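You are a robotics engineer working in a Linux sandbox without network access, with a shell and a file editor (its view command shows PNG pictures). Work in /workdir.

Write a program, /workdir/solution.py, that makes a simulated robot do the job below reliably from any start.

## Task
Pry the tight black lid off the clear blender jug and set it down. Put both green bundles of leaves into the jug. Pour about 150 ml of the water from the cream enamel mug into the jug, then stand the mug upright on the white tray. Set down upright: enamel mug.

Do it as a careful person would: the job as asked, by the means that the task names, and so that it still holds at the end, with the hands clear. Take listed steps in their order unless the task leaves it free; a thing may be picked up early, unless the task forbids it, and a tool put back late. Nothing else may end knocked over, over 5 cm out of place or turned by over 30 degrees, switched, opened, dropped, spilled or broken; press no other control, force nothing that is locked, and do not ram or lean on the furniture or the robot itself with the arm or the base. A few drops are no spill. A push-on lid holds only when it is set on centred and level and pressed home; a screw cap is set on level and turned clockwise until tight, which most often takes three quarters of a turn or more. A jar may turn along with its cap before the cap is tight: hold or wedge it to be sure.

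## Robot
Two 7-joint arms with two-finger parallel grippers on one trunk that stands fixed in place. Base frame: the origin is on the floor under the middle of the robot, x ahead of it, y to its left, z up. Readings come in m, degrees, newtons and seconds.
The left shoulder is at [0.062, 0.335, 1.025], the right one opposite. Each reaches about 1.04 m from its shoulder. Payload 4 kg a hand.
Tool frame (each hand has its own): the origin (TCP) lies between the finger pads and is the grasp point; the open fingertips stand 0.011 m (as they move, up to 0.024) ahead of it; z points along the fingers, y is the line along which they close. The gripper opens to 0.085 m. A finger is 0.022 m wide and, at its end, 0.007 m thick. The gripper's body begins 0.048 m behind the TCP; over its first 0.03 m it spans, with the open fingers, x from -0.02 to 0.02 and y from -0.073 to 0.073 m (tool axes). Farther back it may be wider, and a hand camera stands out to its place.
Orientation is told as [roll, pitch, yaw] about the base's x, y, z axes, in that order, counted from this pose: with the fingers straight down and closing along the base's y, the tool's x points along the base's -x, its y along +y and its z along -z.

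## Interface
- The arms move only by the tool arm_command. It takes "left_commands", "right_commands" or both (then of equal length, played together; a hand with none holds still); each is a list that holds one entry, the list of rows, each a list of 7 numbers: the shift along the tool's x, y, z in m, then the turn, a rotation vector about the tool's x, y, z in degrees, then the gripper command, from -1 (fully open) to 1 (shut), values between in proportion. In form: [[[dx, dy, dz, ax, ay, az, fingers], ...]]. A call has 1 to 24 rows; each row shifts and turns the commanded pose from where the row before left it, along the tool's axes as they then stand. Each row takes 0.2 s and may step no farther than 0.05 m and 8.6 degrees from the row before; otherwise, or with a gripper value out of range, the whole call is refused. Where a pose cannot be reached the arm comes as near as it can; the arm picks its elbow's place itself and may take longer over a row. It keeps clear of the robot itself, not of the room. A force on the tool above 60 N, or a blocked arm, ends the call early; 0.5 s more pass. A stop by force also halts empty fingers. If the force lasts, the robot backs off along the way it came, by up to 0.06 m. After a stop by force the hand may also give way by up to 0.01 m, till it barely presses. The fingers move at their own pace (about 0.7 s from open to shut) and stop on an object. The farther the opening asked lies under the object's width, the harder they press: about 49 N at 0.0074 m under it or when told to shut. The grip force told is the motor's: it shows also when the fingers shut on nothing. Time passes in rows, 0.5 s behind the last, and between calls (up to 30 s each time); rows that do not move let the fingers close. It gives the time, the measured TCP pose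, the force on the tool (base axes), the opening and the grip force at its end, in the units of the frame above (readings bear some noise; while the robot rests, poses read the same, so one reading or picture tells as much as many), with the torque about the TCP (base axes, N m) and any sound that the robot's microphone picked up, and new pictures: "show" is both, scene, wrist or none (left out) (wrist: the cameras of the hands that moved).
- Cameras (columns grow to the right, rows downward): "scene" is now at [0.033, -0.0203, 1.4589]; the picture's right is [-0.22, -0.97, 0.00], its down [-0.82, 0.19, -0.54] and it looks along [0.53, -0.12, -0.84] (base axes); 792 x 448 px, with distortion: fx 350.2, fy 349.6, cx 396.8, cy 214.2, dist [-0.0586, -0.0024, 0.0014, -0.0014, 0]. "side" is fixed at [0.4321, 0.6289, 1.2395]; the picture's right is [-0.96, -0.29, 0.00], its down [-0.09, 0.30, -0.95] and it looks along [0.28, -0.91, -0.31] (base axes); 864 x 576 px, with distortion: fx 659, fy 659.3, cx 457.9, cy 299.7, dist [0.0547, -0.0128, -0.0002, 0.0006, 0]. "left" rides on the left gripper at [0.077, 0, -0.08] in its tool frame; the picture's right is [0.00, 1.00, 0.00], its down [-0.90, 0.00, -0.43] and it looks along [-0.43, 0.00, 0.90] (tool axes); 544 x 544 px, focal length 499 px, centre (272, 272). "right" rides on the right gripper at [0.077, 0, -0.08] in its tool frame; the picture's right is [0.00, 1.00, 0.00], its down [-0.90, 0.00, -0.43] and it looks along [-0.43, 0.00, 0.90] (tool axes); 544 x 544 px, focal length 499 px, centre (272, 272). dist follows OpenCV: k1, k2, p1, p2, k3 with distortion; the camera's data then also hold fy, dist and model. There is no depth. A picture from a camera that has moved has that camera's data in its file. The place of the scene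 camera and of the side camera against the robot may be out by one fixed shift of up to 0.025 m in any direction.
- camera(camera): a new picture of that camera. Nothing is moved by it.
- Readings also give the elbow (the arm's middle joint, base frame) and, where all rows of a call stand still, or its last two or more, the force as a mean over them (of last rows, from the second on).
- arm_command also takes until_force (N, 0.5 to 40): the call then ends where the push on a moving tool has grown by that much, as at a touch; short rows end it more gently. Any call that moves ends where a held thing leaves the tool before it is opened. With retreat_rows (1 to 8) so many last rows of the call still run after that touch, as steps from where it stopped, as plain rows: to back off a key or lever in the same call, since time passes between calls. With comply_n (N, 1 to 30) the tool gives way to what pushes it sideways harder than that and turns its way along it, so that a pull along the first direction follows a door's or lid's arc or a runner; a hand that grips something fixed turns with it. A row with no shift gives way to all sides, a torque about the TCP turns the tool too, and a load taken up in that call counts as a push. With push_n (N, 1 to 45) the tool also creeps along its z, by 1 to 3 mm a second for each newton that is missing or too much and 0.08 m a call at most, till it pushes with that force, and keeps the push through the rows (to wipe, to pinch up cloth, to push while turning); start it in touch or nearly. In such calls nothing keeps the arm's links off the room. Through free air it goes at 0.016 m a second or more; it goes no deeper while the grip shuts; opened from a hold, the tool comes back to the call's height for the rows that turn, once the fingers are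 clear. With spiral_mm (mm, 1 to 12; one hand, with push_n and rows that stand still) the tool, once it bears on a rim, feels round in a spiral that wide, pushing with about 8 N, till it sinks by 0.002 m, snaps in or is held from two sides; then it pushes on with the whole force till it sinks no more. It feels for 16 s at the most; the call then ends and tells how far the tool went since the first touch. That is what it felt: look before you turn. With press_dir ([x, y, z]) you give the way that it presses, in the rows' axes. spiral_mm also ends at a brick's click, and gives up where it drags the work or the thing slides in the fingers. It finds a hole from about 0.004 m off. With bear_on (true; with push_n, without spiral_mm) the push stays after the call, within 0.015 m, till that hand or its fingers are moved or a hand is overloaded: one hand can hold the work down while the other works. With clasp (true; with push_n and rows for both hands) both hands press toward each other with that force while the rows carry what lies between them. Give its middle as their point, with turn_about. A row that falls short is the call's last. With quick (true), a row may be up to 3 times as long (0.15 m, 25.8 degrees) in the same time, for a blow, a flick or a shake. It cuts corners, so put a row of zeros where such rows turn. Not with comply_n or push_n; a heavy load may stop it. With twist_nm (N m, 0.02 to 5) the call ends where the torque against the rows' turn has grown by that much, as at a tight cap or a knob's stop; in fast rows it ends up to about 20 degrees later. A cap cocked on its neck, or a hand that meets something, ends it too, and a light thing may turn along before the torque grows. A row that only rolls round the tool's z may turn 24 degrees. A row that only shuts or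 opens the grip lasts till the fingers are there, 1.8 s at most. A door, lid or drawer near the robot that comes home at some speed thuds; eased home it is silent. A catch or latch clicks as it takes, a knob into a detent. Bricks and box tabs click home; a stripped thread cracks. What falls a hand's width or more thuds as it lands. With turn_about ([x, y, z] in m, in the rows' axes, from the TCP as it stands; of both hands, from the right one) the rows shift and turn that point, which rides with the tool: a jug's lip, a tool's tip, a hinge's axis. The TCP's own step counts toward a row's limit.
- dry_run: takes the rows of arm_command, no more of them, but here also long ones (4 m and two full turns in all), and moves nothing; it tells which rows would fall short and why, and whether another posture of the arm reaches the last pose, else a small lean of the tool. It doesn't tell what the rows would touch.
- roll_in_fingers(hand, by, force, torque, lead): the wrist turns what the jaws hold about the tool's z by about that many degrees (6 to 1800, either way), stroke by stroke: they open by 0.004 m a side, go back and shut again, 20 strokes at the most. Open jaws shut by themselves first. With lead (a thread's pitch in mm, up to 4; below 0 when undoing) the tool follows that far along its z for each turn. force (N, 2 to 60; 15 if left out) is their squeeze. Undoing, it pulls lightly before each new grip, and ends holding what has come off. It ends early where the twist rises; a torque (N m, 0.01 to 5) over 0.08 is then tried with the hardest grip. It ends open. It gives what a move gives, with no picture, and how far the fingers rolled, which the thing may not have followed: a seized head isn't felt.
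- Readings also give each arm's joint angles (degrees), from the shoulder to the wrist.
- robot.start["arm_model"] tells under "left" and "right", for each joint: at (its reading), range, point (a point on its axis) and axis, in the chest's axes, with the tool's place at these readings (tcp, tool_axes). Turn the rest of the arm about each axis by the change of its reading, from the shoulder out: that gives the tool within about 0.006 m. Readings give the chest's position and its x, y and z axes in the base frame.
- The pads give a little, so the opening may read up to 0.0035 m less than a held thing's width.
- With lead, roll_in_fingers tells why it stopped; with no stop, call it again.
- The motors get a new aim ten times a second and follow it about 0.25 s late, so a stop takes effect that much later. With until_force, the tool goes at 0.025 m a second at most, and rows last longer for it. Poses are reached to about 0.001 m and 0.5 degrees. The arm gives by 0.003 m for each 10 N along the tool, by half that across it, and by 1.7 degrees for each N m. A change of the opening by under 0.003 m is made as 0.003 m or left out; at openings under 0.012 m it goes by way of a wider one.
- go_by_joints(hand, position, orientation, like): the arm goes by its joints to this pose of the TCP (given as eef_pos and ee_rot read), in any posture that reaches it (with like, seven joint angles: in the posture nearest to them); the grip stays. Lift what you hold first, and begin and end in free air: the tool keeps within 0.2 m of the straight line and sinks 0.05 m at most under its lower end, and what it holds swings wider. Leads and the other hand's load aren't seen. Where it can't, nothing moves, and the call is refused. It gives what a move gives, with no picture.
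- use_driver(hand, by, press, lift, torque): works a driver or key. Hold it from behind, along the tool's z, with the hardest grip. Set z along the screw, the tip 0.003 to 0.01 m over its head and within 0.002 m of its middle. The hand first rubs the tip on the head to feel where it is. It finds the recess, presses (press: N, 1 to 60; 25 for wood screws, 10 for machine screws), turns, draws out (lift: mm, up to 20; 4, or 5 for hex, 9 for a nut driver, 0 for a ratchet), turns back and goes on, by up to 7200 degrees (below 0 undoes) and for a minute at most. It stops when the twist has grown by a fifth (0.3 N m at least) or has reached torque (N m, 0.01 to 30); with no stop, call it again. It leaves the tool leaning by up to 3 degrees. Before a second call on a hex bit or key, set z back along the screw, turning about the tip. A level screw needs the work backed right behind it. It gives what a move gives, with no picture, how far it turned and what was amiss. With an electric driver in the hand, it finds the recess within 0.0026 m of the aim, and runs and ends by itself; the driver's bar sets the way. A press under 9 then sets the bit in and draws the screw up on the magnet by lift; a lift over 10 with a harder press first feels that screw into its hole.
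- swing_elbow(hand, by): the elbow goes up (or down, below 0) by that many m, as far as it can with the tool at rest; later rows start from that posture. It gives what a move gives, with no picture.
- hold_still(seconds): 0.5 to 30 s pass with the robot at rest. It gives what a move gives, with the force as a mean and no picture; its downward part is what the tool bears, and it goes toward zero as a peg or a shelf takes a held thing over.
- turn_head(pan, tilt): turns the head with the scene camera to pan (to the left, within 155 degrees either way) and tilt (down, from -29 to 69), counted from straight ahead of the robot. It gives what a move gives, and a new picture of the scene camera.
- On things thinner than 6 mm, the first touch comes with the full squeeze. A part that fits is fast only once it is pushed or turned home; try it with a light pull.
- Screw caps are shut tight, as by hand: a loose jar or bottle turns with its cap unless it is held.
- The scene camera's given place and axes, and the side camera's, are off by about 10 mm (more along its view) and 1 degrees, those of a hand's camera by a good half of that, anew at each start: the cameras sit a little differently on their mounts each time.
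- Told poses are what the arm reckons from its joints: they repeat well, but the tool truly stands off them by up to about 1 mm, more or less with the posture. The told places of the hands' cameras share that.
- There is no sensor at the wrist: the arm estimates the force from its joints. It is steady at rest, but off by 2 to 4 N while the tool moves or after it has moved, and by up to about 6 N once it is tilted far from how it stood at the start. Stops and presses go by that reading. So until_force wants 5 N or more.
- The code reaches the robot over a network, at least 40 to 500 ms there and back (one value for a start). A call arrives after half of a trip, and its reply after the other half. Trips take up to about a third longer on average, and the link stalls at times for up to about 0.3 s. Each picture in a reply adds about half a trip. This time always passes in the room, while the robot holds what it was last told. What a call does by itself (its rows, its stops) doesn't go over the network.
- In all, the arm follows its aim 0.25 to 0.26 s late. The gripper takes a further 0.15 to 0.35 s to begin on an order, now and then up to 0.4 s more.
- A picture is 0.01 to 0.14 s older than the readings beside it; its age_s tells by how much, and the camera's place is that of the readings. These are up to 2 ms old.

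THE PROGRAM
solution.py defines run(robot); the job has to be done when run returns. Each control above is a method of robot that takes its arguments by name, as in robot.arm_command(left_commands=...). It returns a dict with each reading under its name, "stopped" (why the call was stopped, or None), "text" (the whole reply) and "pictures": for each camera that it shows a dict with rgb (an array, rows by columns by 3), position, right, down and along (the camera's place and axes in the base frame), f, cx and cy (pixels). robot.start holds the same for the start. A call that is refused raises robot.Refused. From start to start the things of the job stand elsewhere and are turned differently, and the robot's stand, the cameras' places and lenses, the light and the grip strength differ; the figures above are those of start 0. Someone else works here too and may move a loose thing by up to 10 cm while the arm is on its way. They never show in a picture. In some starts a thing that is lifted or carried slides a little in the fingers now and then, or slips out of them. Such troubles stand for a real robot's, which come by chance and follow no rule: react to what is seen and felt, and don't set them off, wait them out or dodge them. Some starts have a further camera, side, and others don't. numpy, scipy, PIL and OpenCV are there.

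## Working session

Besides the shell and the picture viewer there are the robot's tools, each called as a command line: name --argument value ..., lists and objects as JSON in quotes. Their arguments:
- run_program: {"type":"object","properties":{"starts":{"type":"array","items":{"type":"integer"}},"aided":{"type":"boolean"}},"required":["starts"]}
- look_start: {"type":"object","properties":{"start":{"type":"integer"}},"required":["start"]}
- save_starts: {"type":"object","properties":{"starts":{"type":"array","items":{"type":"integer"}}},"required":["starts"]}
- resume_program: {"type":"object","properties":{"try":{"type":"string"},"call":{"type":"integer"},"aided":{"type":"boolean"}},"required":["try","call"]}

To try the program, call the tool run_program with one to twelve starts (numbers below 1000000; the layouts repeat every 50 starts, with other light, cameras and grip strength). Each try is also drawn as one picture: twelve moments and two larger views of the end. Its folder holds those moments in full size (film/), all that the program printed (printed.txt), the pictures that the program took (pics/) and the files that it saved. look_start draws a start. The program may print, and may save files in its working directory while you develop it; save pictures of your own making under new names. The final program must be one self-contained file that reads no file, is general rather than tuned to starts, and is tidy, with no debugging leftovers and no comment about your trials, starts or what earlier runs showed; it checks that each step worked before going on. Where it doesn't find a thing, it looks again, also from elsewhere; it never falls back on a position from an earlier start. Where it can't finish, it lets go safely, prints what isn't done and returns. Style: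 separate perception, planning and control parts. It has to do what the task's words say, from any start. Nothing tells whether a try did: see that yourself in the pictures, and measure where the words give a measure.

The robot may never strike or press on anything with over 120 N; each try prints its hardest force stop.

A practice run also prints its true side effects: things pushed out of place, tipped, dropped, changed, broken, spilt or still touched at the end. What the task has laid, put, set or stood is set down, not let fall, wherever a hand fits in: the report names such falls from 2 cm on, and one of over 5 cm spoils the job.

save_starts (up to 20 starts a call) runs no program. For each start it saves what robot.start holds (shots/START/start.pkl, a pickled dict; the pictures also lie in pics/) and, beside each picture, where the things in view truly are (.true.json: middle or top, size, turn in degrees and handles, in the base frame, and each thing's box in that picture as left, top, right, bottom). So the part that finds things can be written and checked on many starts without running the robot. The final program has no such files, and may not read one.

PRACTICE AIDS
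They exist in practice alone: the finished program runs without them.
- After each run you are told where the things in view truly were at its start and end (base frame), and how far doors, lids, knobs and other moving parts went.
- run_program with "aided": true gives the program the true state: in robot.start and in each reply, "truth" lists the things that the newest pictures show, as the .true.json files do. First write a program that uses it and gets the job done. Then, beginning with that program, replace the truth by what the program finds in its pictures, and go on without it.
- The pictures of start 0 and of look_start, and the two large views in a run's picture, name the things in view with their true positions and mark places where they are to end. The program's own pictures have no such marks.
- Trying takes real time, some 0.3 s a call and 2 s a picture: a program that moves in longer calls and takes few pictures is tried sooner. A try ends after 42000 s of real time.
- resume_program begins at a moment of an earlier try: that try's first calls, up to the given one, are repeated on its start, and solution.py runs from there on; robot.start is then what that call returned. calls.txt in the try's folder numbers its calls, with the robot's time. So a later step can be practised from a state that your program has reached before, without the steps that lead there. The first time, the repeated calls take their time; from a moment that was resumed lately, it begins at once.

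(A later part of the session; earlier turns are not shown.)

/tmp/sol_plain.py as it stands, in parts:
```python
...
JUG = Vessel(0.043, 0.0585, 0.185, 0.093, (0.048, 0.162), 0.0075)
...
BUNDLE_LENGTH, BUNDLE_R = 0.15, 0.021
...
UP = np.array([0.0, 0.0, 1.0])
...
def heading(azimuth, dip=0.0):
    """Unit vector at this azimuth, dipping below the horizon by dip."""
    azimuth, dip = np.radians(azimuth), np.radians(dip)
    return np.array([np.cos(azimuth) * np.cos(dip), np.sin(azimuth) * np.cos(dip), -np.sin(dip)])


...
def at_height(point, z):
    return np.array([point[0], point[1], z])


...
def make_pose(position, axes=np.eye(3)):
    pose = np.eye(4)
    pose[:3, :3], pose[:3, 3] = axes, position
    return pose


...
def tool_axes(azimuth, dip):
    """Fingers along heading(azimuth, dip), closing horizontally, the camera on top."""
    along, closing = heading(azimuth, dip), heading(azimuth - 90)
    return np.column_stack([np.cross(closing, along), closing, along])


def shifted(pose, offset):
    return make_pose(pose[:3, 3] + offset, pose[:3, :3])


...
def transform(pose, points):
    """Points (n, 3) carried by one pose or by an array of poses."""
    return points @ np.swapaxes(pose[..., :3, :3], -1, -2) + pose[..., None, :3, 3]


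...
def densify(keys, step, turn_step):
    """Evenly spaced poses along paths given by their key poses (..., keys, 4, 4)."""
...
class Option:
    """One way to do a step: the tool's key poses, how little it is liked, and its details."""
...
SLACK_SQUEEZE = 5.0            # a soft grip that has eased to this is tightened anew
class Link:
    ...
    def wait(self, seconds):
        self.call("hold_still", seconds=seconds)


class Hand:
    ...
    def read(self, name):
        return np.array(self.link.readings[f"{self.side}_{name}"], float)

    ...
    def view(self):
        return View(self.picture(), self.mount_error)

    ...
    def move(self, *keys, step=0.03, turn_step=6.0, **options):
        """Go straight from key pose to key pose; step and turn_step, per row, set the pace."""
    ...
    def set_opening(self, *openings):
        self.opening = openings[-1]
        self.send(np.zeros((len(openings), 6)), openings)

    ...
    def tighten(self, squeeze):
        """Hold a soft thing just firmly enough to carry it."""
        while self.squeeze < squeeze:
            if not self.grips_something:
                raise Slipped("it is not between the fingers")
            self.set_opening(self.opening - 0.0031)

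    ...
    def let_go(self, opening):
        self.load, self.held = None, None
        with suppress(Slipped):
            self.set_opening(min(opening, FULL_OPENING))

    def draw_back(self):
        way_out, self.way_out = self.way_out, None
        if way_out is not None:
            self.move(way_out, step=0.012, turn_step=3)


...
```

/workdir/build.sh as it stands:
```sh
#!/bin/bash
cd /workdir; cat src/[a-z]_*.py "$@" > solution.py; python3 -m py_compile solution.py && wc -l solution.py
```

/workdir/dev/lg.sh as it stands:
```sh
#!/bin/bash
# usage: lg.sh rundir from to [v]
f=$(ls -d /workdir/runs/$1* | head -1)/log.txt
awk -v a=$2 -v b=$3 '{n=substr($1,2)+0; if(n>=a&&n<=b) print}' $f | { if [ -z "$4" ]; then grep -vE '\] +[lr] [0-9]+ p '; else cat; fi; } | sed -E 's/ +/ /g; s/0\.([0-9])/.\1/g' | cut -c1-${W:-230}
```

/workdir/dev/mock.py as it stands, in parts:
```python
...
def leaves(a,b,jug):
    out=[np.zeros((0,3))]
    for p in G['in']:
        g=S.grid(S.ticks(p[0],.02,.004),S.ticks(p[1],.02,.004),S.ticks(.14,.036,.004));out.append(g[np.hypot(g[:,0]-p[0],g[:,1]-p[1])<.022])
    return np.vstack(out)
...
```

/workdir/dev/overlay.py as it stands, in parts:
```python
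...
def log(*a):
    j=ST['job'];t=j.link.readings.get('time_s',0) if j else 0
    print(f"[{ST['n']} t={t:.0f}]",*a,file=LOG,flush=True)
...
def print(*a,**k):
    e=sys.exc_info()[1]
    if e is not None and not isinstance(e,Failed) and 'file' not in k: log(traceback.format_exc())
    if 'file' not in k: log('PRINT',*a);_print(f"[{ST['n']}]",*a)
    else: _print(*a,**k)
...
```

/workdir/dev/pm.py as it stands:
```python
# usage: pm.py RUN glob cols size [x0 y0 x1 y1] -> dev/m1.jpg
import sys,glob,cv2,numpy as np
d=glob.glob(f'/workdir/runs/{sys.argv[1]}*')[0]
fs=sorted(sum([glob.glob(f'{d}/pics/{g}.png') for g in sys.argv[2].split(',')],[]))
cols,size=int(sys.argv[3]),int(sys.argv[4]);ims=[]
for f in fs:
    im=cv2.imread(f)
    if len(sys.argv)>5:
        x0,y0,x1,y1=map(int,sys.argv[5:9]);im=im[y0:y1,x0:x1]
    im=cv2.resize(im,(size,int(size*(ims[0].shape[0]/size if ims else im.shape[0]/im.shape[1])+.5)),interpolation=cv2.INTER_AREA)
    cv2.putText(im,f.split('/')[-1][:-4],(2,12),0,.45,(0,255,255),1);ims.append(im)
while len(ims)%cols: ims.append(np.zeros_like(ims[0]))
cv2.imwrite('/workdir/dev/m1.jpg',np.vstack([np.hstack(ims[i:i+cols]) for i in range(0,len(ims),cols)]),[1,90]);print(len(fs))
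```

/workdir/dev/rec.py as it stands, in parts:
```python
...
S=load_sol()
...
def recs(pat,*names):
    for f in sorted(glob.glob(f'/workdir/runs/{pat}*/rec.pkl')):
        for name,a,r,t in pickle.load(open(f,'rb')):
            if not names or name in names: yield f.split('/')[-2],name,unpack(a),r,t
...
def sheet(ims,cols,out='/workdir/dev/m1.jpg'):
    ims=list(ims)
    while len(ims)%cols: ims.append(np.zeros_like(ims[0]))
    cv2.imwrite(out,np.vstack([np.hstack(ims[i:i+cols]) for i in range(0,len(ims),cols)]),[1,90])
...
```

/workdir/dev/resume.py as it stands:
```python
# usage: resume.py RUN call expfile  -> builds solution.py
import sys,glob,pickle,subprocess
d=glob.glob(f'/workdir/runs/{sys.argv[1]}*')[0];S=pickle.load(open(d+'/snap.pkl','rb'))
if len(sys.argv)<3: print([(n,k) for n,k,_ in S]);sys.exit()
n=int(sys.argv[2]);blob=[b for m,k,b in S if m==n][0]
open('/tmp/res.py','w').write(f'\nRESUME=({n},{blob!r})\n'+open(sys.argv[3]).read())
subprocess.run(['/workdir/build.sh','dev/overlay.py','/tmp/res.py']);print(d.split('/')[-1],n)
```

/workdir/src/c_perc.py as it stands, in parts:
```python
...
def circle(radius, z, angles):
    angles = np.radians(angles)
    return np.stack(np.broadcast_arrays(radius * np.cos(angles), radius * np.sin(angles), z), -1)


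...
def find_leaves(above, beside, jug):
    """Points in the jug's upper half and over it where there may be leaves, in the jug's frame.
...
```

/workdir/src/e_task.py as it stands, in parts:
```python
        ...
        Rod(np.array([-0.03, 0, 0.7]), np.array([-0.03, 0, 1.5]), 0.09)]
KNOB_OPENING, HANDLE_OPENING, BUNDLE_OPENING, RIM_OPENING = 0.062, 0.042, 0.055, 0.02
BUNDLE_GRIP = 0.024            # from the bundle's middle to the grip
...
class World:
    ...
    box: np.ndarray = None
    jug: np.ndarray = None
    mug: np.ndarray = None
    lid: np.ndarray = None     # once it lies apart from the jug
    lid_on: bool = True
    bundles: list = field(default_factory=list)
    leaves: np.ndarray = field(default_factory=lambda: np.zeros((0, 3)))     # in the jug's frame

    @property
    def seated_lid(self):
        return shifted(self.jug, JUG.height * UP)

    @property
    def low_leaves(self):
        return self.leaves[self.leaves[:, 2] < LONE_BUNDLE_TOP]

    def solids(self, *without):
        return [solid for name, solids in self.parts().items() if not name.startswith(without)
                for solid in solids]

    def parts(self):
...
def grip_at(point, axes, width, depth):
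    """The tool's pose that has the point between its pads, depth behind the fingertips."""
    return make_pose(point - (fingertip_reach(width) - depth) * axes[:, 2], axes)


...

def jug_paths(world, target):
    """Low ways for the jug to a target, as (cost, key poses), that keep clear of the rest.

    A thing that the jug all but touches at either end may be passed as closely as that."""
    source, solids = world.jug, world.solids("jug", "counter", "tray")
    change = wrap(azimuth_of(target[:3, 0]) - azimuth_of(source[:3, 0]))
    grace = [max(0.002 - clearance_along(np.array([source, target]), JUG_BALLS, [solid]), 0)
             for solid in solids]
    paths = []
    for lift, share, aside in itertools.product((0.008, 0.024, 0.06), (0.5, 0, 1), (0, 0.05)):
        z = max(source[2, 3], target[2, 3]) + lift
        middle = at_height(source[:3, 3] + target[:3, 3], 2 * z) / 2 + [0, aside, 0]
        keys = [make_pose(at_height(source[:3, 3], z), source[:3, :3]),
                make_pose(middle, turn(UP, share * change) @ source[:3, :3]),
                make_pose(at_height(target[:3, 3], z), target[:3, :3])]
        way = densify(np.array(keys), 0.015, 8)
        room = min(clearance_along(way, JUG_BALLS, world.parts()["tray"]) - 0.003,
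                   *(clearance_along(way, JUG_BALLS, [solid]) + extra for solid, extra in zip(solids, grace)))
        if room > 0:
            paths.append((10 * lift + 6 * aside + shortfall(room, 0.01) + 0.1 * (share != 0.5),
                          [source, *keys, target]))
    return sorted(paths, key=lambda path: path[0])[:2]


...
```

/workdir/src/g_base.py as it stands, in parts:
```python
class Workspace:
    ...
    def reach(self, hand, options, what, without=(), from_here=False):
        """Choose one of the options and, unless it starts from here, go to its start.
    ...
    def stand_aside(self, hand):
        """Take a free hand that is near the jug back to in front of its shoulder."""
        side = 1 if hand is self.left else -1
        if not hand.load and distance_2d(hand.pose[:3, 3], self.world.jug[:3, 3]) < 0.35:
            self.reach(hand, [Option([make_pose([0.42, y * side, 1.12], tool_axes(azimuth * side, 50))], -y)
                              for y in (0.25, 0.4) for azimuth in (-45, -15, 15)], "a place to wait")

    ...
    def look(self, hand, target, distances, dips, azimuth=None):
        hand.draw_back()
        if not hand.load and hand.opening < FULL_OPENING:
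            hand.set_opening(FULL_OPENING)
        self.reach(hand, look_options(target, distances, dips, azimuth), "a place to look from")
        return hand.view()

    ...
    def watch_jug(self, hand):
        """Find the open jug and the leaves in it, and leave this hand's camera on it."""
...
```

```bash
cd /workdir && W=200 bash dev/lg.sh 029_start2 122 170 | grep -v "look from\|find_handle"; python3 dev/resume.py 029_start2
```

```text
[122 t=234] TRUTH bundle [ .725 -.059 .911 -155. 35. ]
[122 t=234] == insert_bundle
[123 t=237] TRUTH bundle [ .738 -.208 1.073 -144. 84. ]
[124 t=239] TRUTH bundle [ .678 -.328 1.093 -146. 89. ]
[125 t=241] TRUTH bundle [ .65 -.332 1.036 -70. 83. ]
[125 t=241] travel [left, the jug's mouth] -> plan c=2.10 [P(.647,-.321,1.067 x@-75 z@-75/33), P(.651,-.335,.971 x@-75 z@-75/33)] q=[ 37. 55. -1. 41. -47. 44. 60.] None cpu .8
[126 t=241] find_rim [view126, JUG, [ .647 -.317 .76 ]] -> [[ .6465 -.3173 .76 ], .357]
[127 t=246] TRUTH bundle [ .653 -.346 .941 -70. 83. ]
[128 t=247] TRUTH bundle [ .636 -.317 .847 112. 121. ]
[129 t=248] TRUTH bundle [ .649 -.315 .841 87. 124. ]
[131 t=255] travel [left, a place to wait] -> plan c=.06 [P(.420,.400,1.120 x@-45 z@-45/50)] q=[-44. 0. 1. 106. -41. 77. 100.] None cpu .0
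[133 t=259] find_rim [view133, JUG, [ .6462 -.3184 .76 ]] -> [[ .6457 -.318 .76 ], .6892]
[135 t=262] find_rim [view135, JUG, [ .6457 -.318 .76 ]] -> [[ .6463 -.3168 .76 ], .4558]
[135 t=262] find_leaves [view133, view135, P(.646,-.318,.760 x@113 z@0/-90)] -> arr(2876, 3)
[135 t=262] == load_bundle
[138 t=268] find_bundles [view138, [.7295 .006 .785 ], [.2, .2]] -> [[ .7325 .007 15. ]]
[138 t=268] workable [P(.646,-.318,.760 x@113 z@0/-90)] -> True cpu 1.3
[138 t=268] == take_bundle
[140 t=275] travel [left, a bundle] -> plan c=1.32 [P(.685,-.006,.880 x@-165 z@15/60), P(.707,.000,.791 x@-165 z@15/60)] q=[ 38. 51. 0. 66. 32. 49. 108.] [P(.733,.007,.785 x@15 z@0/-90), P(-.020,-.000
[141 t=275] find_bundles [view141, [.7325 .007 .785 ], [.15, .15]] -> [[ .7325 .007 17. ]]
[150 t=291] TRUTH bundle [ .733 .007 .817 -162. 17. ]
[151 t=294] TRUTH bundle [ .711 .002 .915 -161. 15. ]
[151 t=294] == insert_bundle
[152 t=299] TRUTH bundle [ .708 -.113 1.075 -122. 65. ]
[153 t=303] TRUTH bundle [ .655 -.131 1.103 -94. 92. ]
[154 t=306] TRUTH bundle [ .626 -.319 1.04 135. 94. ]
[154 t=306] travel [left, the jug's mouth] -> plan c=2.62 [P(.618,-.318,1.067 x@-17 z@-15/27), P(.616,-.318,.971 x@-17 z@-15/27)] q=[ 63. 54. 0. 48. 64. 48. -80.] None cpu .9
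[155 t=306] find_rim [view155, JUG, [ .6463 -.3168 .76 ]] -> [[ .6466 -.3173 .76 ], .3762]
[156 t=311] TRUTH bundle [ .624 -.319 .944 135. 94. ]
[157 t=312] TRUTH bundle [ .625 -.322 .909 57. 84. ]
[162 t=327] travel [left, a place to wait] -> plan c=.65 [P(.420,.400,1.120 x@-45 z@-45/50)] q=[-44. 0. 1. 106. -41. 77. 100.] None cpu .0
[164 t=331] find_rim [view164, JUG, [ .6457 -.318 .76 ]] -> [[ .6455 -.3182 .76 ], .6863]
[166 t=335] find_rim [view166, JUG, [ .6455 -.3182 .76 ]] -> [[ .6468 -.3168 .76 ], .4662]
[166 t=335] find_leaves [view164, view166, P(.645,-.318,.760 x@113 z@0/-90)] -> arr(6650, 3)
[166 t=335] == pour_water
[169 t=339] find_rim [view169, MUG, [.6701 .1496 .76 ]] -> [[.6684 .1491 .76 ], .8541]
[169 t=339] workable [P(.645,-.318,.760 x@113 z@0/-90)] -> False cpu 1.2
[169 t=339] workable [P(.645,-.318,.760 x@113 z@0/-90)] -> False cpu 1.2
[169 t=339] workable [P(.645,-.318,.760 x@153 z@0/-90)] -> False cpu 1.2
[169 t=339] workable [P(.720,-.081,.764 x@133 z@0/-90)] -> False cpu 1.3
[169 t=339] workable [P(.705,-.066,.764 x@153 z@0/-90)] -> False cpu 1.3
[169 t=339] workable [P(.705,-.036,.764 x@133 z@0/-90)] -> False cpu 1.3
[169 t=339] workable [P(.645,-.318,.760 x@73 z@0/-90)] -> False cpu 1.2
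[169 t=339] workable [P(.750,-.021,.764 x@133 z@0/-90)] -> False cpu 1.3
[169 t=339] workable [P(.705,-.066,.764 x@113 z@0/-90)] -> False cpu 1.3
[169 t=339] workable [P(.720,-.111,.764 x@113 z@0/-90)] -> False cpu 1.3
[169 t=339] workable [P(.750,-.051,.764 x@113 z@0/-90)] -> False cpu 1.3
[169 t=339] workable [P(.765,-.081,.764 x@133 z@0/-90)] -> False cpu 1.3
[169 t=339] workable [P(.720,-.081,.764 x@93 z@0/-90)] -> False cpu 1.3
[169 t=339] workable [P(.780,-.006,.764 x@113 z@0/-90)] -> False cpu 1.3
[169 t=339] workable [P(.720,-.021,.764 x@113 z@0/-90)] -> False cpu 1.3
[169 t=339] workable [P(.645,-.318,.760 x@-167 z@0/-90)] -> False cpu 1.2
[169 t=339] workable [P(.705,-.036,.764 x@93 z@0/-90)] -> False cpu 1.2
[169 t=339] workable [P(.750,-.021,.764 x@93 z@0/-90)] -> False cpu 1.3
[169 t=339] workable [P(.795,-.066,.764 x@113 z@0/-90)] -> False cpu 1.2
[169 t=339] workable [P(.765,-.081,.764 x@93 z@0/-90)] -> False cpu 1.2
[169 t=339] workable [P(.735,-.141,.764 x@133 z@0/-90)] -> False cpu 1.2
[169 t=339] workable [P(.705,-.066,.764 x@73 z@0/-90)] -> False cpu 1.2
[169 t=339] workable [P(.795,-.036,.764 x@93 z@0/-90)] -> False cpu 1.2
[169 t=339] PRINT pour_water: there is no place to work on the jug
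[169 t=339] == recover
[170 t=370] == pour_water
[(0, 'survey'), (30, 'pry_lid'), (36, 'carry_jug'), (48, 'recover'), (51, 'pry_lid'), (54, 'carry_jug'), (90, 'set_lid_down'), (106, 'load_bundle'), (109, 'take_bundle'), (122, 'insert_bundle'), (135, 'load_bundle'), (138, 'take_bundle'), (151, 'insert_bundle'), (166, 'pour_water'), (169, 'recover'), (170, 'pour_water'), (177, 'recover'), (178, 'pour_water'), (186, 'recover'), (187, 'pour_water'), (193, 'recover'), (194, 'return_jug'), (196, 'carry_jug'), (199, 'recover'), (200, 'return_jug'), (203, 'carry_jug'), (204, 'recover'), (205, 'return_jug'), (208, 'carry_jug'), (209, 'recover'), (210, 'return_jug'), (213, 'carry_jug'), (214, 'recover')]
```

```bash
cd /workdir && python3 dev/pm.py 029_start2 '16[0-9]_right,15[5-9]_right' 4 375; ls runs/029_start2/pics | grep -E '^1[56].*png' | tr '\n' ' '
```

```text
2
154_right.png 162_right.png 164_right.png 168_left.png 
```

View /workdir/dev/m1.jpg

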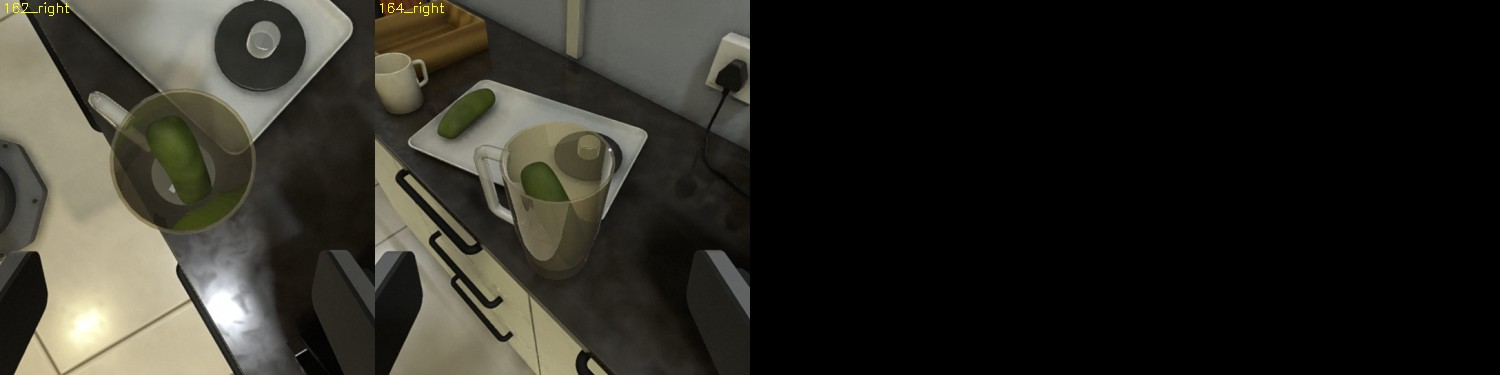

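```bash
cd /workdir && W=250 bash dev/lg.sh 029_start15 170 210 | grep -v "look from\|find_handle"; ls runs/029_start15/pics | grep -E '^2.*png' | tr '\n' ' '; ls runs/029_start15/film
```

```text
[170 t=366] TRUTH blender jug [ .593 -.205 .861 162. 1. ] bundle [ .633 -.192 .921 -53. 99. ] bundle [ .607 -.215 .855 -22. 123. ]
[171 t=367] TRUTH blender jug [ .578 -.2 .862 152. 1. ] bundle [ .62 -.193 .922 -62. 99. ] bundle [ .59 -.212 .855 -32. 123. ]
[172 t=368] TRUTH blender jug [ .578 -.198 .859 151. 1. ]
[173 t=370] TRUTH blender jug [ .579 -.198 .854 151. 1. ] bundle [ .621 -.192 .914 -62. 99. ] bundle [ .591 -.21 .847 -31. 122. ]
[178 t=377] find_rim [view178, JUG, [ .5982 -.2086 .76 ]] -> [[ .5982 -.2085 .76 ], .7233]
[180 t=378] find_rim [view180, JUG, [ .5982 -.2085 .76 ]] -> [[ .5983 -.2085 .76 ], .7251]
[182 t=382] find_rim [view182, JUG, [ .5983 -.2085 .76 ]] -> [[ .5968 -.2087 .76 ], .4997]
[182 t=382] find_leaves [view180, view182, P(.598,-.208,.760 x@151 z@0/-90)] -> arr(8420, 3)
[182 t=382] == take_mug
[186 t=409] travel [left, the mug] -> plan c=5.72 [P(.605,.152,.848 x@64 z@64/30), P(.641,.226,.826 x@64 z@64/30)] q=[ 44. 62. 0. 72. 56. 81. -136.] None cpu .6
[187 t=409] find_rim [view187, MUG, [.6425 .2284 .76 ]] -> [[.6465 .2261 .76 ], .8295]
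[191 t=418] TRUTH enamel cup [ .651 .241 .825 74. 0. ]
[193 t=420] fit_held_mug [view193, P(.647,.226,.780 x@73 z@-26/-90)] -> [P(.648,.229,.780 x@73 z@-26/-90), .5881]
[193 t=420] find_water [view193, P(.648,.229,.780 x@73 z@-26/-90)] -> [199.1, P(.647,.228,.780 x@73 z@60/-89), .7384]
[193 t=420] measure_water [] -> 199.1 cpu .1
[193 t=420] reach pour plan c=3.97 [P(.645,.223,.846 x@64 z@64/30), P(.645,.223,1.091 x@64 z@64/30), P(.580,-.221,1.091 x@-30 z@-30/29), P(.575,-.224,1.103 x@-4 z@-46/37), P(.577,-.222,1.076 x@6 z@-65/37), P(.588,-.215,1.070 x@9 z@-82/28)] q=[ 39. 61
[194 t=428] TRUTH enamel cup [ .643 .141 1.071 53. 0. ]
[195 t=434] TRUTH enamel cup [ .6 -.213 1.07 -17. 0. ]
[196 t=435] TRUTH enamel cup [ .598 -.228 1.07 -20. 1. ]
[198 t=437] fit_held_mug [view198, P(.585,-.223,1.025 x@-21 z@-120/-90)] -> [P(.582,-.224,1.025 x@-21 z@-120/-90), .6168]
[198 t=437] find_water [view198, P(.582,-.224,1.025 x@-21 z@-120/-90)] -> [197.4, P(.582,-.224,1.025 x@-21 z@-120/-90), .727]
[198 t=437] measure_water [] -> 197.4 cpu .1
[198 t=437] == tip_mug
[199 t=437] find_rim [view199, JUG, [ .5968 -.2087 .76 ]] -> [[ .5969 -.2087 .76 ], .4164]
[200 t=443] TRUTH enamel cup [ .581 -.24 1.054 -29. 47. ]
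[201 t=448] TRUTH enamel cup [ .581 -.241 1.053 -36. 62. ]
[202 t=453] TRUTH enamel cup [ .583 -.239 1.054 -43. 74. ]
[204 t=460] TRUTH enamel cup [ .599 -.227 1.07 -20. 1. ]
[206 t=463] fit_held_mug [view206, P(.585,-.224,1.025 x@-21 z@175/-90)] -> [P(.585,-.224,1.026 x@-21 z@175/-90), .6174]
[206 t=463] find_water [view206, P(.585,-.224,1.026 x@-21 z@175/-90)] -> [54.46, P(.586,-.224,1.026 x@-21 z@166/-89), .6747]
[206 t=463] measure_water [] -> 54.46 cpu .2
[206 t=463] PRINT Poured about 145 ml.
[206 t=463] == stand_mug
[206 t=463] reach the tray plan c=1.27 [P(.582,-.220,1.092 x@-30 z@-30/29), P(.582,-.220,1.092 x@-30 z@-30/29), P(.832,-.014,1.092 x@-0 z@0/30), P(.832,-.014,.842 x@-0 z@0/30), P(.772,-.014,.877 x@-0 z@0/30)] q=[ 48. 33. -11. 84. 82. 28. -90.] [ .837
[207 t=469] TRUTH enamel cup [ .851 -.012 1.071 9. 1. ]
[209 t=471] find_tray [view209, [ .746 -.017 .764], [.12, .12]] -> [[ .7495 -.022 3.8 ], .52]
[210 t=476] TRUTH enamel cup [ .854 -.011 .823 10. 1. ]
212_right.png 214_right.png 217_right.png 223_left.png 229_left.png 235_left.png 236_right.png 244_left.png 247_right.png 257_left.png 264_right.png 272_right.png 287_right.png 00_0s.png
01_28s.png
02_57s.png
03_87s.png
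04_116s.png
05_148s.png
06_186s.png
07_238s.png
08_298s.png
09_382s.png
10_479s.png
11_566s.png
```

```bash
cd /workdir && cat > dev/views.py <<'E'
# usage: views.py RUN n,n,.. cols size -> the views with my call numbers
import sys;sys.path.insert(0,'/workdir/dev')
from rec import *
want=[int(x) for x in sys.argv[2].split(',')];got={}
def walk(a):
    if isinstance(a,S.View): got.setdefault(a.n,a)
    elif isinstance(a,list): [walk(x) for x in a]
for run,name,a,r,t in recs(sys.argv[1]): walk(a)
ims=[];size=int(sys.argv[4])
for n in want:
    if n not in got: print('no',n,sorted(got));continue
    im=cv2.resize(np.clip(got[n].raw*min(2,220/np.percentile(got[n].raw,97)),0,255).astype(np.uint8)[...,::-1].copy(),(size,size),interpolation=cv2.INTER_AREA);cv2.putText(im,str(n),(3,16),0,.6,(0,255,255),2);ims.append(im)
sheet(ims,int(sys.argv[3]))
E
grep -o "view[0-9]*" runs/029_start15/log.txt | sort -u | tr '\n' ' '
```

```text
view109 view119 view121 view124 view127 view142 view152 view154 view157 view164 view17 view178 view180 view182 view187 view193 view198 view199 view206 view209 view21 view218 view224 view23 view232 view246 view25 view27 view29 view32 view34 view40 view53 view62 view65 view80 view88 view90 view93 view96 
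```

```bash
cd /workdir && python3 dev/views.py 029_start15 152,154,182,199,206,218,224,246 4 375;  W=200 bash dev/lg.sh 029_start15 128 169 | grep -v "look from\|find_handle"
```

```text
[137 t=284] TRUTH bundle [ .602 -.032 .817 -81. 17. ]
[138 t=286] TRUTH bundle [ .614 -.007 .914 -81. 17. ]
[138 t=286] == insert_bundle
[139 t=289] TRUTH bundle [ .605 -.054 .988 -60. 11. ]
[140 t=294] TRUTH bundle [ .66 -.166 1.051 -14. 66. ]
[141 t=298] TRUTH bundle [ .637 -.192 1.037 -137. 92. ]
[141 t=298] travel [left, the jug's mouth] -> plan c=2.69 [P(.638,-.181,1.066 x@92 z@-91/27), P(.638,-.179,.978 x@92 z@-91/27)] q=[ 22. 50. -0. 56. -67. 64. -86.] None cpu .8
[142 t=298] find_rim [view142, JUG, [ .6304 -.2129 .76 ]] -> [[ .6308 -.2129 .76 ], .4593]
[143 t=302] TRUTH bundle [ .639 -.189 .951 -123. 93. ]
[144 t=304] TRUTH bundle [ .645 -.187 .912 -42. 99. ]
[150 t=320] travel [left, a place to wait] -> plan c=.52 [P(.420,.400,1.120 x@-45 z@-45/50)] q=[-44. 0. 1. 106. -41. 77. 100.] None cpu .0
[152 t=323] find_rim [view152, JUG, [ .6305 -.2116 .76 ]] -> [[ .6309 -.2119 .76 ], .7255]
[154 t=328] find_rim [view154, JUG, [ .6309 -.2119 .76 ]] -> [[ .6301 -.2123 .76 ], .4666]
[154 t=328] find_leaves [view152, view154, P(.631,-.212,.760 x@171 z@0/-90)] -> arr(8010, 3)
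[154 t=328] == pour_water
[157 t=332] find_rim [view157, MUG, [.6426 .2268 .76 ]] -> [[.6425 .2284 .76 ], .866]
[157 t=332] workable [P(.631,-.212,.760 x@171 z@0/-90)] -> False cpu 1.4
[157 t=332] workable [P(.631,-.212,.760 x@171 z@0/-90)] -> False cpu 1.4
[157 t=332] workable [P(.600,-.208,.760 x@151 z@0/-90)] -> True cpu 4.3
[157 t=332] == carry_jug
[159 t=347] travel [left, rest] -> plan c=.27 [P(.240,.900,1.080 x@72 z@72/45)] q=[-73. 13. -0. 102. -2. 19. 2.] None cpu .0
[163 t=356] travel [right, the jug] -> plan c=1.36 [P(.663,-.281,1.007 x@57 z@68/58), P(.677,-.247,.948 x@57 z@68/58), P(.677,-.247,.956 x@57 z@68/58), P(.655,-.252,.956 x@47 z@58/58), P(.632,-.256,.9
[164 t=356] find_rim [view164, JUG, [ .6309 -.2119 .76 ]] -> [[ .6323 -.2117 .76 ], .4169]
[168 t=364] TRUTH blender jug [ .61 -.21 .853 172. 1. ] bundle [ .625 -.217 .847 -11. 123. ]
[169 t=364] TRUTH blender jug [ .61 -.21 .86 172. 0. ] bundle [ .647 -.19 .92 -41. 99. ] bundle [ .626 -.217 .853 -12. 123. ]
```

View /workdir/dev/m1.jpg

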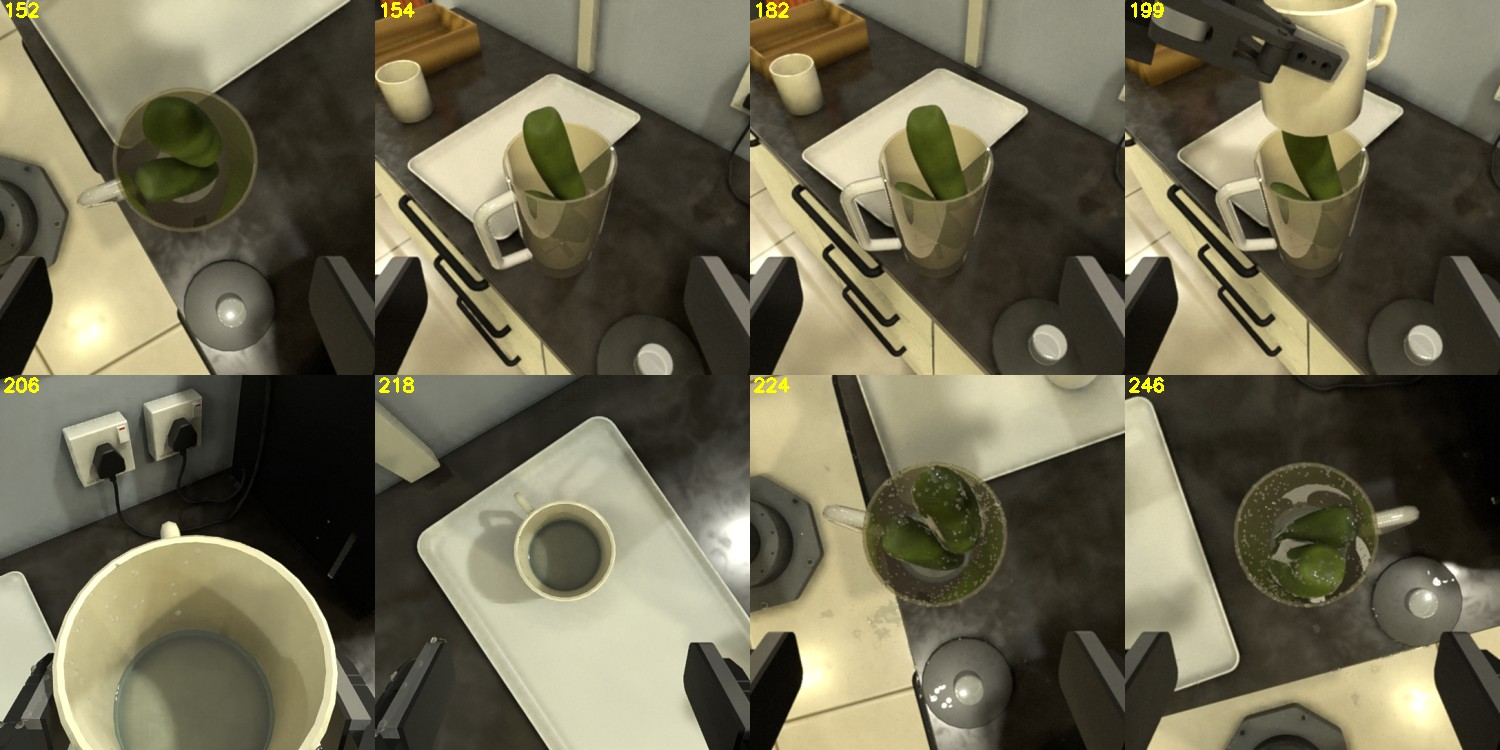

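```bash
cd /workdir && python3 - <<'E'
p='src/e_task.py';s=open(p).read()
s=s.replace('''def jug_paths(world, target):''','''def tuck_options(world):
    """Pushes with the fingertips, down into the jug, on the end of the leaves that stands highest."""
    top = world.leaves[world.leaves[:, 2] > world.leaves_top - 0.03].mean(axis=0)
    sunk = at_height(top * min(1, 0.03 / np.hypot(*top[:2])), JUG.height - 0.015)
    line = transform(world.jug, np.array([at_height(top, world.leaves_top + 0.025), top, sunk]))
    return [Option([grip_at(point, tool_axes(azimuth, dip), TUCK_OPENING, 0) for point in line], (88 - dip) / 30)
            for azimuth, dip in itertools.product(range(-120, 121, 15), (88, 75, 62, 50))]


def jug_paths(world, target):''')
s=s.replace('''    def solids(self, *without):''','''    @property
    def leaves_top(self):
        return self.leaves[:, 2].max(initial=0)

    def solids(self, *without):''')
s=s.replace("KNOB_OPENING, HANDLE_OPENING, BUNDLE_OPENING, RIM_OPENING = 0.062, 0.042, 0.055, 0.02","KNOB_OPENING, HANDLE_OPENING, BUNDLE_OPENING, RIM_OPENING, TUCK_OPENING = 0.062, 0.042, 0.055, 0.02, 0.014")
open(p,'w').write(s)
E
cat > dev/x3.py <<'E'
def experiment(job):
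    hand,world=job.right,job.world
    for _ in range(2):
        log('top',world.leaves_top,world.leaves[world.leaves[:,2]>world.leaves_top-.03].mean(0))
        if world.leaves_top<JUG.height+.01: break
        hand.set_opening(TUCK_OPENING)
        over,top,sunk=job.reach(hand,tuck_options(world),'the leaves',('jug leaves','jug inside')).keys
        hand.view();hand.way_out=over
        for k in densify(np.array([over,top,sunk]),.01,8)[1:]:
            if hand.move(k,step=.002,until_force=8): break
        hand.view()
        hand.draw_back()
        job.watch=None;job.watch_jug(hand)
    log('top',world.leaves_top)
E
python3 dev/resume.py 029_start15 154 dev/x3.py; sed -n 152,157p runs/029_start15/calls.txt | cut -c1-150
```

```text
2399 solution.py
029_start15 154
152 323.5 s camera
153 327.9 s go_by_joints
154 328.0 s camera
155 329.5 s arm_command
156 332.5 s go_by_joints
157 332.6 s camera
```

resume_program --try "029_start15" --call 154 --aided true

```text
start 15: the program ran to its end; ended at 406 s after 48 calls; force stops 0; side effects: blender jug was pushed out of place; picture: runs/030_start15/film.png
truly, at the start (base frame, m): blender jug middle [0.692, -0.298, 0.853], turned -109.0 degrees; pandan bundle middle [0.615, -0.027, 0.787], turned -86.0 degrees; pandan bundle middle [0.675, -0.025, 0.783], turned -78.0 degrees; enamel cup middle [0.651, 0.241, 0.805], turned 73.0 degrees; draining tray top [0.752, -0.017, 0.764], turned -86.0 degrees; pandan tea box middle [0.655, -0.565, 1.197], turned 0.0 degrees; oven door middle [0.608, -0.746, 0.981], turned to 0.0 degrees (shut 0.0, open 88.0)
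truly, at the end (base frame, m): blender jug middle [0.608, -0.207, 0.853], turned 171.0 degrees; pandan bundle middle [0.646, -0.188, 0.913], turned -42.0 degrees; pandan bundle middle [0.624, -0.215, 0.846], turned -13.0 degrees; enamel cup middle [0.651, 0.241, 0.805], turned 73.0 degrees; draining tray top [0.752, -0.017, 0.764], turned -86.0 degrees; pandan tea box middle [0.655, -0.565, 1.197], turned 0.0 degrees; blender lid middle [0.593, -0.394, 0.778], turned 141.0 degrees; blender rotor middle [0.632, -0.211, 0.783], turned to -0.6 degrees (shut 0.0, open 360.0); oven door middle [0.608, -0.746, 0.981], turned to 0.0 degrees (shut 0.0, open 88.0)
truly, parts that move: oven door turns from 0 (shut) to 88 (open) degrees: 0 at the start, 0 to 0 on the way, 0 at the end; oven heat dial turns from 0 (shut) to 270 (open) degrees: 0 at the start, 0 to 0 on the way, 0 at the end; oven timer turns from 0 (shut) to 270 (open) degrees: 0 at the start, 0 to 0 on the way, 0 at the end; blender rotor turns from 0 (shut) to 360 (open) degrees: -0 at the start, -0.6 to 1.1 on the way, -0.6 at the end; waffle maker socket switch turns from -7 (shut) to 7 (open) degrees: -7 at the start, -7 to -7 on the way, -7 at the end; oven socket switch turns from -7 (shut) to 7 (open) degrees: 7 at the start, 7 to 7 on the way, 7 at the end; sideboard top drawer slides from 0 (shut) to 280 (open) mm: 0 at the start, 0 to 0 on the way, 0 at the end; sideboard middle drawer slides from 0 (shut) to 280 (open) mm: 0 at the start, 0 to 0 on the way, 0 at the end
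```

```bash
cd /workdir && W=190 bash dev/lg.sh 030_start15 150 180 v | grep -v "look from\|find_handle"; v=$(grep -o "view[0-9]*" runs/030_start15/log.txt | sort -u | tr '\n' ' '); echo $v; ls runs/030_start15/pics | grep png | tail -12 | tr '\n' ' '
```

```text
[154 t=328] top .257 [.0187 .0077 .2377]
[155 t=330] r 1 p [ .481 -.3617 1.0968] F [2.0, -2.7, 3.2] open .0140 gap .0139 .0 
[158 t=337] travel [right, the leaves] -> plan c=.31 [P(.611,-.217,1.067 x@90 z@90/88), P(.611,-.217,1.023 x@90 z@90/88), P(.611,-.217,.955 x@90 z@90/88)] q=[10. 36. 0. 52. -2. 92. 80.] None
[160 t=339] r 5 p [ .6111 -.2176 1.058 ] F [-.3, -2.0, 2.7] open .0140 gap .0139 .0 
[161 t=340] r 5 p [ .6108 -.2178 1.049 ] F [-.4, -2.5, 2.8] open .0140 gap .0139 .1 
[162 t=342] r 5 p [ .6111 -.2181 1.04 ] F [-.7, -1.1, 1.1] open .0140 gap .0139 .0 
[163 t=343] r 5 p [ .6113 -.2183 1.0305] F [-.2, -1.1, 2.7] open .0140 gap .0139 .0 
[164 t=345] r 5 p [ .6117 -.2182 1.0216] F [.1, -.1, .7] open .0140 gap .0139 .0 
[165 t=347] r 5 p [ .6112 -.2182 1.0124] F [.0, -1.1, 1.5] open .0140 gap .0139 .1 
[166 t=348] r 5 p [ .6114 -.2189 1.0026] F [-2.6, -.4, 3.1] open .0140 gap .0139 .0 
[167 t=350] r 5 p [ .6116 -.2191 .9933] F [.3, -2.3, 2.5] open .0140 gap .0139 .0 
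[168 t=351] r 5 p [ .6105 -.2188 .9834] F [-.3, -.8, 1.7] open .0140 gap .0139 .1 
[169 t=353] r 5 p [ .6114 -.2195 .9741] F [1.5, -1.5, 2.2] open .0140 gap .0139 .1 
[170 t=354] r 5 p [ .6113 -.2197 .9643] F [.2, -2.2, 2.5] open .0140 gap .0139 .1 
[171 t=356] r 5 p [ .6113 -.2194 .9554] F [-1.4, -1.6, 1.3] open .0140 gap .0139 .2 
[173 t=359] r 10 p [ .6111 -.2197 1.0677] F [-2.1, -1.0, .0] open .0140 gap .0139 .0 
[174 t=361] r 1 p [ .6111 -.2196 1.0676] F [-2.3, -1.0, .1] open .0850 gap .0853 .1 
[176 t=363] find_rim [view176, JUG, [ .6309 -.2119 .76 ]] -> [[ .6311 -.2119 .76 ], .7335]
[178 t=367] find_rim [view178, JUG, [ .6311 -.2119 .76 ]] -> [[ .6298 -.2118 .76 ], .4654]
[178 t=367] find_leaves [view176, view178, P(.631,-.212,.760 x@171 z@0/-90)] -> arr(8027, 3)
[178 t=367] top .257 [.0188 .0104 .2389]
[179 t=369] r 1 p [ .4814 -.3623 1.0966] F [1.8, -1.1, 4.1] open .0140 gap .0136 .1 
view176 view178 view200 view202
188_right.png 194_right.png 208_right.png 212_right.png 214_right.png 220_right.png 234_right.png 238_right.png 240_right.png 
```

```bash
cd /workdir && cat > dev/x3.py <<'E'
def experiment(job):
    hand,world=job.right,job.world
    job.stand_aside(hand)
    for az,dip in((-75,15),):
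        v=job.look(job.left,world.jug[:3,3]+(JUG.height+.01)*UP,(.32,.38),(dip,dip+7),az);find_leaves(v,v,world.jug)
    job.stand_aside(job.left)
    world.leaves=transform(np.linalg.inv(world.jug),np.array([[.636,-.179,.986],[.637,-.18,.96]]))
    hand.set_opening(TUCK_OPENING)
    over,top,sunk=job.reach(hand,tuck_options(world),'the leaves',('jug leaves','jug inside')).keys
    hand.view();hand.way_out=over
    for k in densify(np.array([over,top,sunk]),.01,8)[1:]:
        if hand.move(k,step=.002,until_force=8): break
    hand.view()
    hand.draw_back()
    job.watch=None;job.watch_jug(hand)
    v=job.look(job.left,world.jug[:3,3]+(JUG.height+.01)*UP,(.32,.38),(15,22),-75);find_leaves(v,v,world.jug)
E
python3 dev/resume.py 029_start15 154 dev/x3.py
```

```text
2401 solution.py
029_start15 154
```

resume_program --try "029_start15" --call 154 --aided true

```text
start 15: the program ran to its end; ended at 385 s after 31 calls; force stops 0; side effects: blender jug was pushed out of place; picture: runs/031_start15/film.png
truly, at the start (base frame, m): blender jug middle [0.692, -0.298, 0.853], turned -109.0 degrees; pandan bundle middle [0.615, -0.027, 0.787], turned -86.0 degrees; pandan bundle middle [0.675, -0.025, 0.783], turned -78.0 degrees; enamel cup middle [0.651, 0.241, 0.805], turned 73.0 degrees; draining tray top [0.752, -0.017, 0.764], turned -86.0 degrees; pandan tea box middle [0.655, -0.565, 1.197], turned 0.0 degrees; oven door middle [0.608, -0.746, 0.981], turned to 0.0 degrees (shut 0.0, open 88.0)
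truly, at the end (base frame, m): blender jug middle [0.608, -0.207, 0.853], turned 171.0 degrees; pandan bundle middle [0.646, -0.188, 0.911], turned -44.0 degrees; pandan bundle middle [0.624, -0.216, 0.847], turned -14.0 degrees; enamel cup middle [0.651, 0.241, 0.805], turned 73.0 degrees; draining tray top [0.752, -0.017, 0.764], turned -86.0 degrees; draining tray middle [0.752, -0.017, 0.768], turned -86.0 degrees; pandan tea box middle [0.655, -0.565, 1.197], turned 0.0 degrees; blender rotor middle [0.632, -0.211, 0.783], turned to -4.9 degrees (shut 0.0, open 360.0); blender lid middle [0.593, -0.394, 0.778], turned 141.0 degrees; sideboard top drawer middle [0.694, -0.025, 0.587], slid to 0.0 (shut 0.0, open 0.28); oven door middle [0.608, -0.746, 0.981], turned to 0.0 degrees (shut 0.0, open 88.0); waffle maker middle [0.775, -0.68, 1.204], turned -90.0 degrees
truly, parts that move: oven door turns from 0 (shut) to 88 (open) degrees: 0 at the start, 0 to 0 on the way, 0 at the end; blender rotor turns from 0 (shut) to 360 (open) degrees: -0.6 at the start, -4.9 to -0.6 on the way, -4.9 at the end; sideboard top drawer slides from 0 (shut) to 280 (open) mm: 0 at the start, 0 to 0 on the way, 0 at the end; waffle maker socket switch turns from -7 (shut) to 7 (open) degrees: -7 at the start, -7 to -7 on the way, -7 at the end; oven socket switch turns from -7 (shut) to 7 (open) degrees: 7 at the start, 7 to 7 on the way, 7 at the end
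```

```bash
cd /workdir && W=190 bash dev/lg.sh 031_start15 150 190 v | grep -v "find_handle"; v=$(grep -o "view[0-9]*" runs/031_start15/log.txt | sort -u | sed s/view// | tr '\n' ',' | sed 's/,$//'); python3 dev/views.py 031_start15 $v 4 375
```

```text
[155 t=330] travel [right, a place to wait] -> plan c=.24 [P(.420,-.400,1.120 x@45 z@45/50)] q=[-44. 0. 0. 106. -41. 77. 100.] None cpu .0
[156 t=332] l 1 p [.4202 .4002 1.1197] F [-1.4, -1.8, -.3] open .0850 gap .0853 .0 
[157 t=337] REFUSED go_by_joints was refused: it found no way there; nothing moved [-17.9, 29.8, 2.4, 106.7, 15.0, -7.6, 42.9] [ 4. 59. 0. 107. 70. -92. -13.] [.6895, .5471, .9659] [.574 .00
[158 t=340] REFUSED go_by_joints was refused: it found no way there; nothing moved [-7.8, 44.6, .0, 106.8, 42.4, -49.6, 15.9] [ 4. 59. 0. 107. 70. -92. -13.] [.7696, .2658, .9547] [.574 .001
[160 t=344] travel [left, a place to look from] -> plan c=.95 [P(.574,.001,.970 x@105 z@-75/-6)] q=[ 4. 59. 0. 107. 70. -92. -13.] None cpu .0
[161 t=344] find_leaves [view161, view161, P(.631,-.212,.760 x@171 z@0/-90)] -> arr(4137, 3)
[163 t=354] travel [left, a place to wait] -> plan c=.62 [P(.420,.400,1.120 x@-45 z@-45/50)] q=[-44. 0. 1. 106. -41. 77. 100.] None cpu .0
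[164 t=355] r 1 p [ .4202 -.4002 1.1197] F [1.2, -1.5, 2.3] open .0140 gap .0143 .0 
[165 t=359] travel [right, the leaves] -> plan c=.52 [P(.636,-.180,1.036 x@75 z@75/88), P(.636,-.180,.998 x@75 z@75/88), P(.636,-.183,.955 x@75 z@75/88)] q=[14. 41. 0. 49. -2. 90. 61.] None 
[167 t=361] r 5 p [ .6361 -.1808 1.0264] F [-.9, -1.6, 1.1] open .0140 gap .0143 .0 
[168 t=362] r 5 p [ .6361 -.1807 1.0166] F [-.6, -1.9, 2.3] open .0140 gap .0143 .0 
[169 t=364] TRUTH bundle [ .624 -.216 .846 -14. 124. ]
[169 t=364] r 5 p [ .6362 -.1805 1.0127] F [.8, -1.6, 4.1] open .0140 gap .0143 .1 stopped in row 5 (right hand): the force on the tool changed by as much as was asked; the commanded pose no
[171 t=365] r 2 p [ .6361 -.181 1.0361] F [.1, -.8, .3] open .0140 gap .0143 .0 
[172 t=367] r 1 p [ .6361 -.1809 1.0358] F [-.7, -.8, .7] open .0850 gap .0853 .2 
[173 t=369] travel [right, a place to look from] -> plan c=.10 [P(.616,-.267,1.123 x@75 z@75/64)] q=[ -8. 30. 0. 58. -26. 89. 83.] None cpu .0
[174 t=369] find_rim [view174, JUG, [ .6309 -.2119 .76 ]] -> [[ .6319 -.2121 .76 ], .7055]
[175 t=373] travel [right, a place to look from] -> plan c=.35 [P(.482,-.362,1.097 x@45 z@45/24)] q=[-46. 13. 0. 121. -71. 75. 131.] None cpu .0
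[176 t=373] find_rim [view176, JUG, [ .6319 -.2121 .76 ]] -> [[ .6288 -.2117 .76 ], .4436]
[176 t=373] find_leaves [view174, view176, P(.632,-.212,.760 x@171 z@0/-90)] -> arr(8057, 3)
[177 t=378] REFUSED go_by_joints was refused: it found no way there; nothing moved [-19.3, 29.6, .7, 106.4, 15.1, -7.4, 42.2] [ 4. 59. 0. 107. 70. -92. -13.] [.6916, .5464, .9704] [.575 .001
[178 t=381] REFUSED go_by_joints was refused: it found no way there; nothing moved [-8.0, 44.4, -.5, 106.7, 41.9, -49.2, 15.6] [ 4. 59. 0. 107. 70. -92. -13.] [.7712, .2662, .9579] [.575 .00
[180 t=385] travel [left, a place to look from] -> plan c=.95 [P(.575,.001,.970 x@105 z@-75/-6)] q=[ 4. 59. 0. 107. 70. -92. -13.] None cpu .0
[181 t=385] find_leaves [view181, view181, P(.632,-.212,.760 x@171 z@0/-90)] -> arr(4062, 3)
[181 t=385] cpu total 1.157999336
```

View /workdir/dev/m1.jpg

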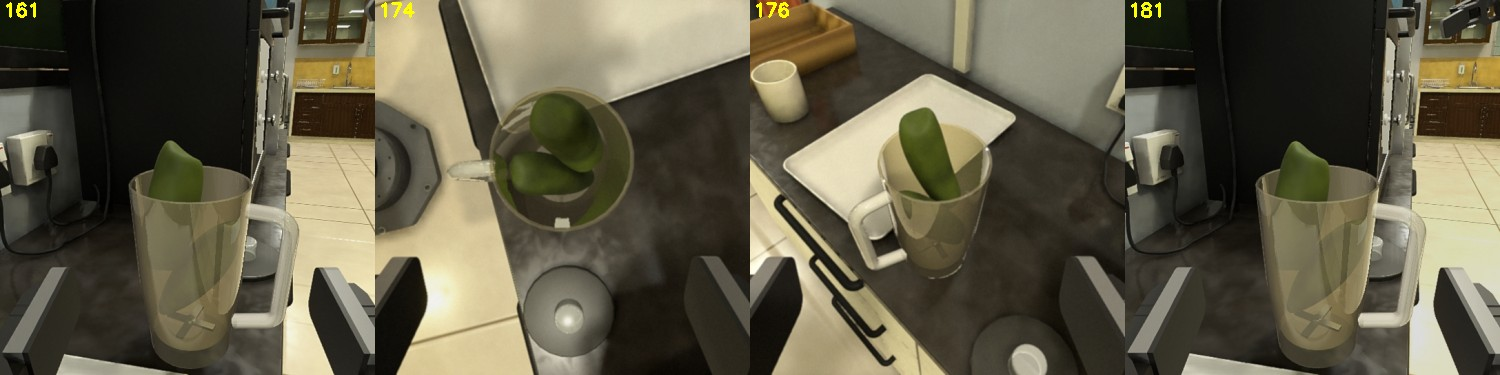

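```bash
cd /workdir && cat > dev/x3.py <<'E'
def sweep_options(world, held, lean):
    options=[]
    for azimuth, sense, top_z in itertools.product(range(-120, 121, 15), (1,-1), np.arange(0.01, 0.11, 0.008)):
        hanging = np.column_stack([-UP, heading(azimuth - 90), -heading(azimuth)])
        z=top_z-BUNDLE_LENGTH/2
        keys=[make_pose(world.jug[:3,3]+circle(0.021,JUG.height+h,lean+sense*a),hanging) for a,h in((125,BUNDLE_LENGTH/2+.02),(125,z+.012),(90,z),(50,z),(10,z))]
        options.append(Option([pose @ np.linalg.inv(held) for pose in keys], 25 * top_z))
    return options
def experiment(job):
    hand,world=job.left,job.world
    plan=job.reach(hand,sweep_options(world,hand.held,LEAN),'mouth',('jug inside',))
    hand.tighten(SLACK_SQUEEZE)
    log('go')
    hand.move(plan.keys[1],step=.005,until_force=6)
    for k in plan.keys[2:]: hand.move(k,step=.003,until_force=6);job.right.view()
    hand.way_out=shifted(hand.aim,.09*UP)
    hand.let_go(BUNDLE_OPENING);job.link.wait(.5);hand.draw_back();job.right.view()
E
(echo "LEAN=167"; cat dev/x3.py) > /tmp/x.py; python3 dev/resume.py 029_start15 138 /tmp/x.py; W=150 bash dev/lg.sh 029_start18 0 400 | grep "TRUTH.*bundle \[ .8\|== insert"
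```

```text
2403 solution.py
029_start15 138
[197 t=408] == insert_bundle
[203 t=424] TRUTH bundle [ .834 .071 1.039 -71. 105. ]
[205 t=430] TRUTH bundle [ .838 .063 .925 -93. 95. ]
[206 t=431] TRUTH bundle [ .821 .087 .84 -38. 113. ]
[240 t=506] == insert_bundle
[244 t=517] TRUTH bundle [ .813 .182 1.229 -17. 73. ]
[245 t=521] TRUTH bundle [ .833 .11 1.109 -21. 89. ]
[246 t=525] TRUTH bundle [ .849 .088 1.038 -95. 97. ]
[248 t=530] TRUTH bundle [ .851 .088 .95 -95. 97. ]
[249 t=531] TRUTH bundle [ .851 .085 .886 -78. 103. ]
```

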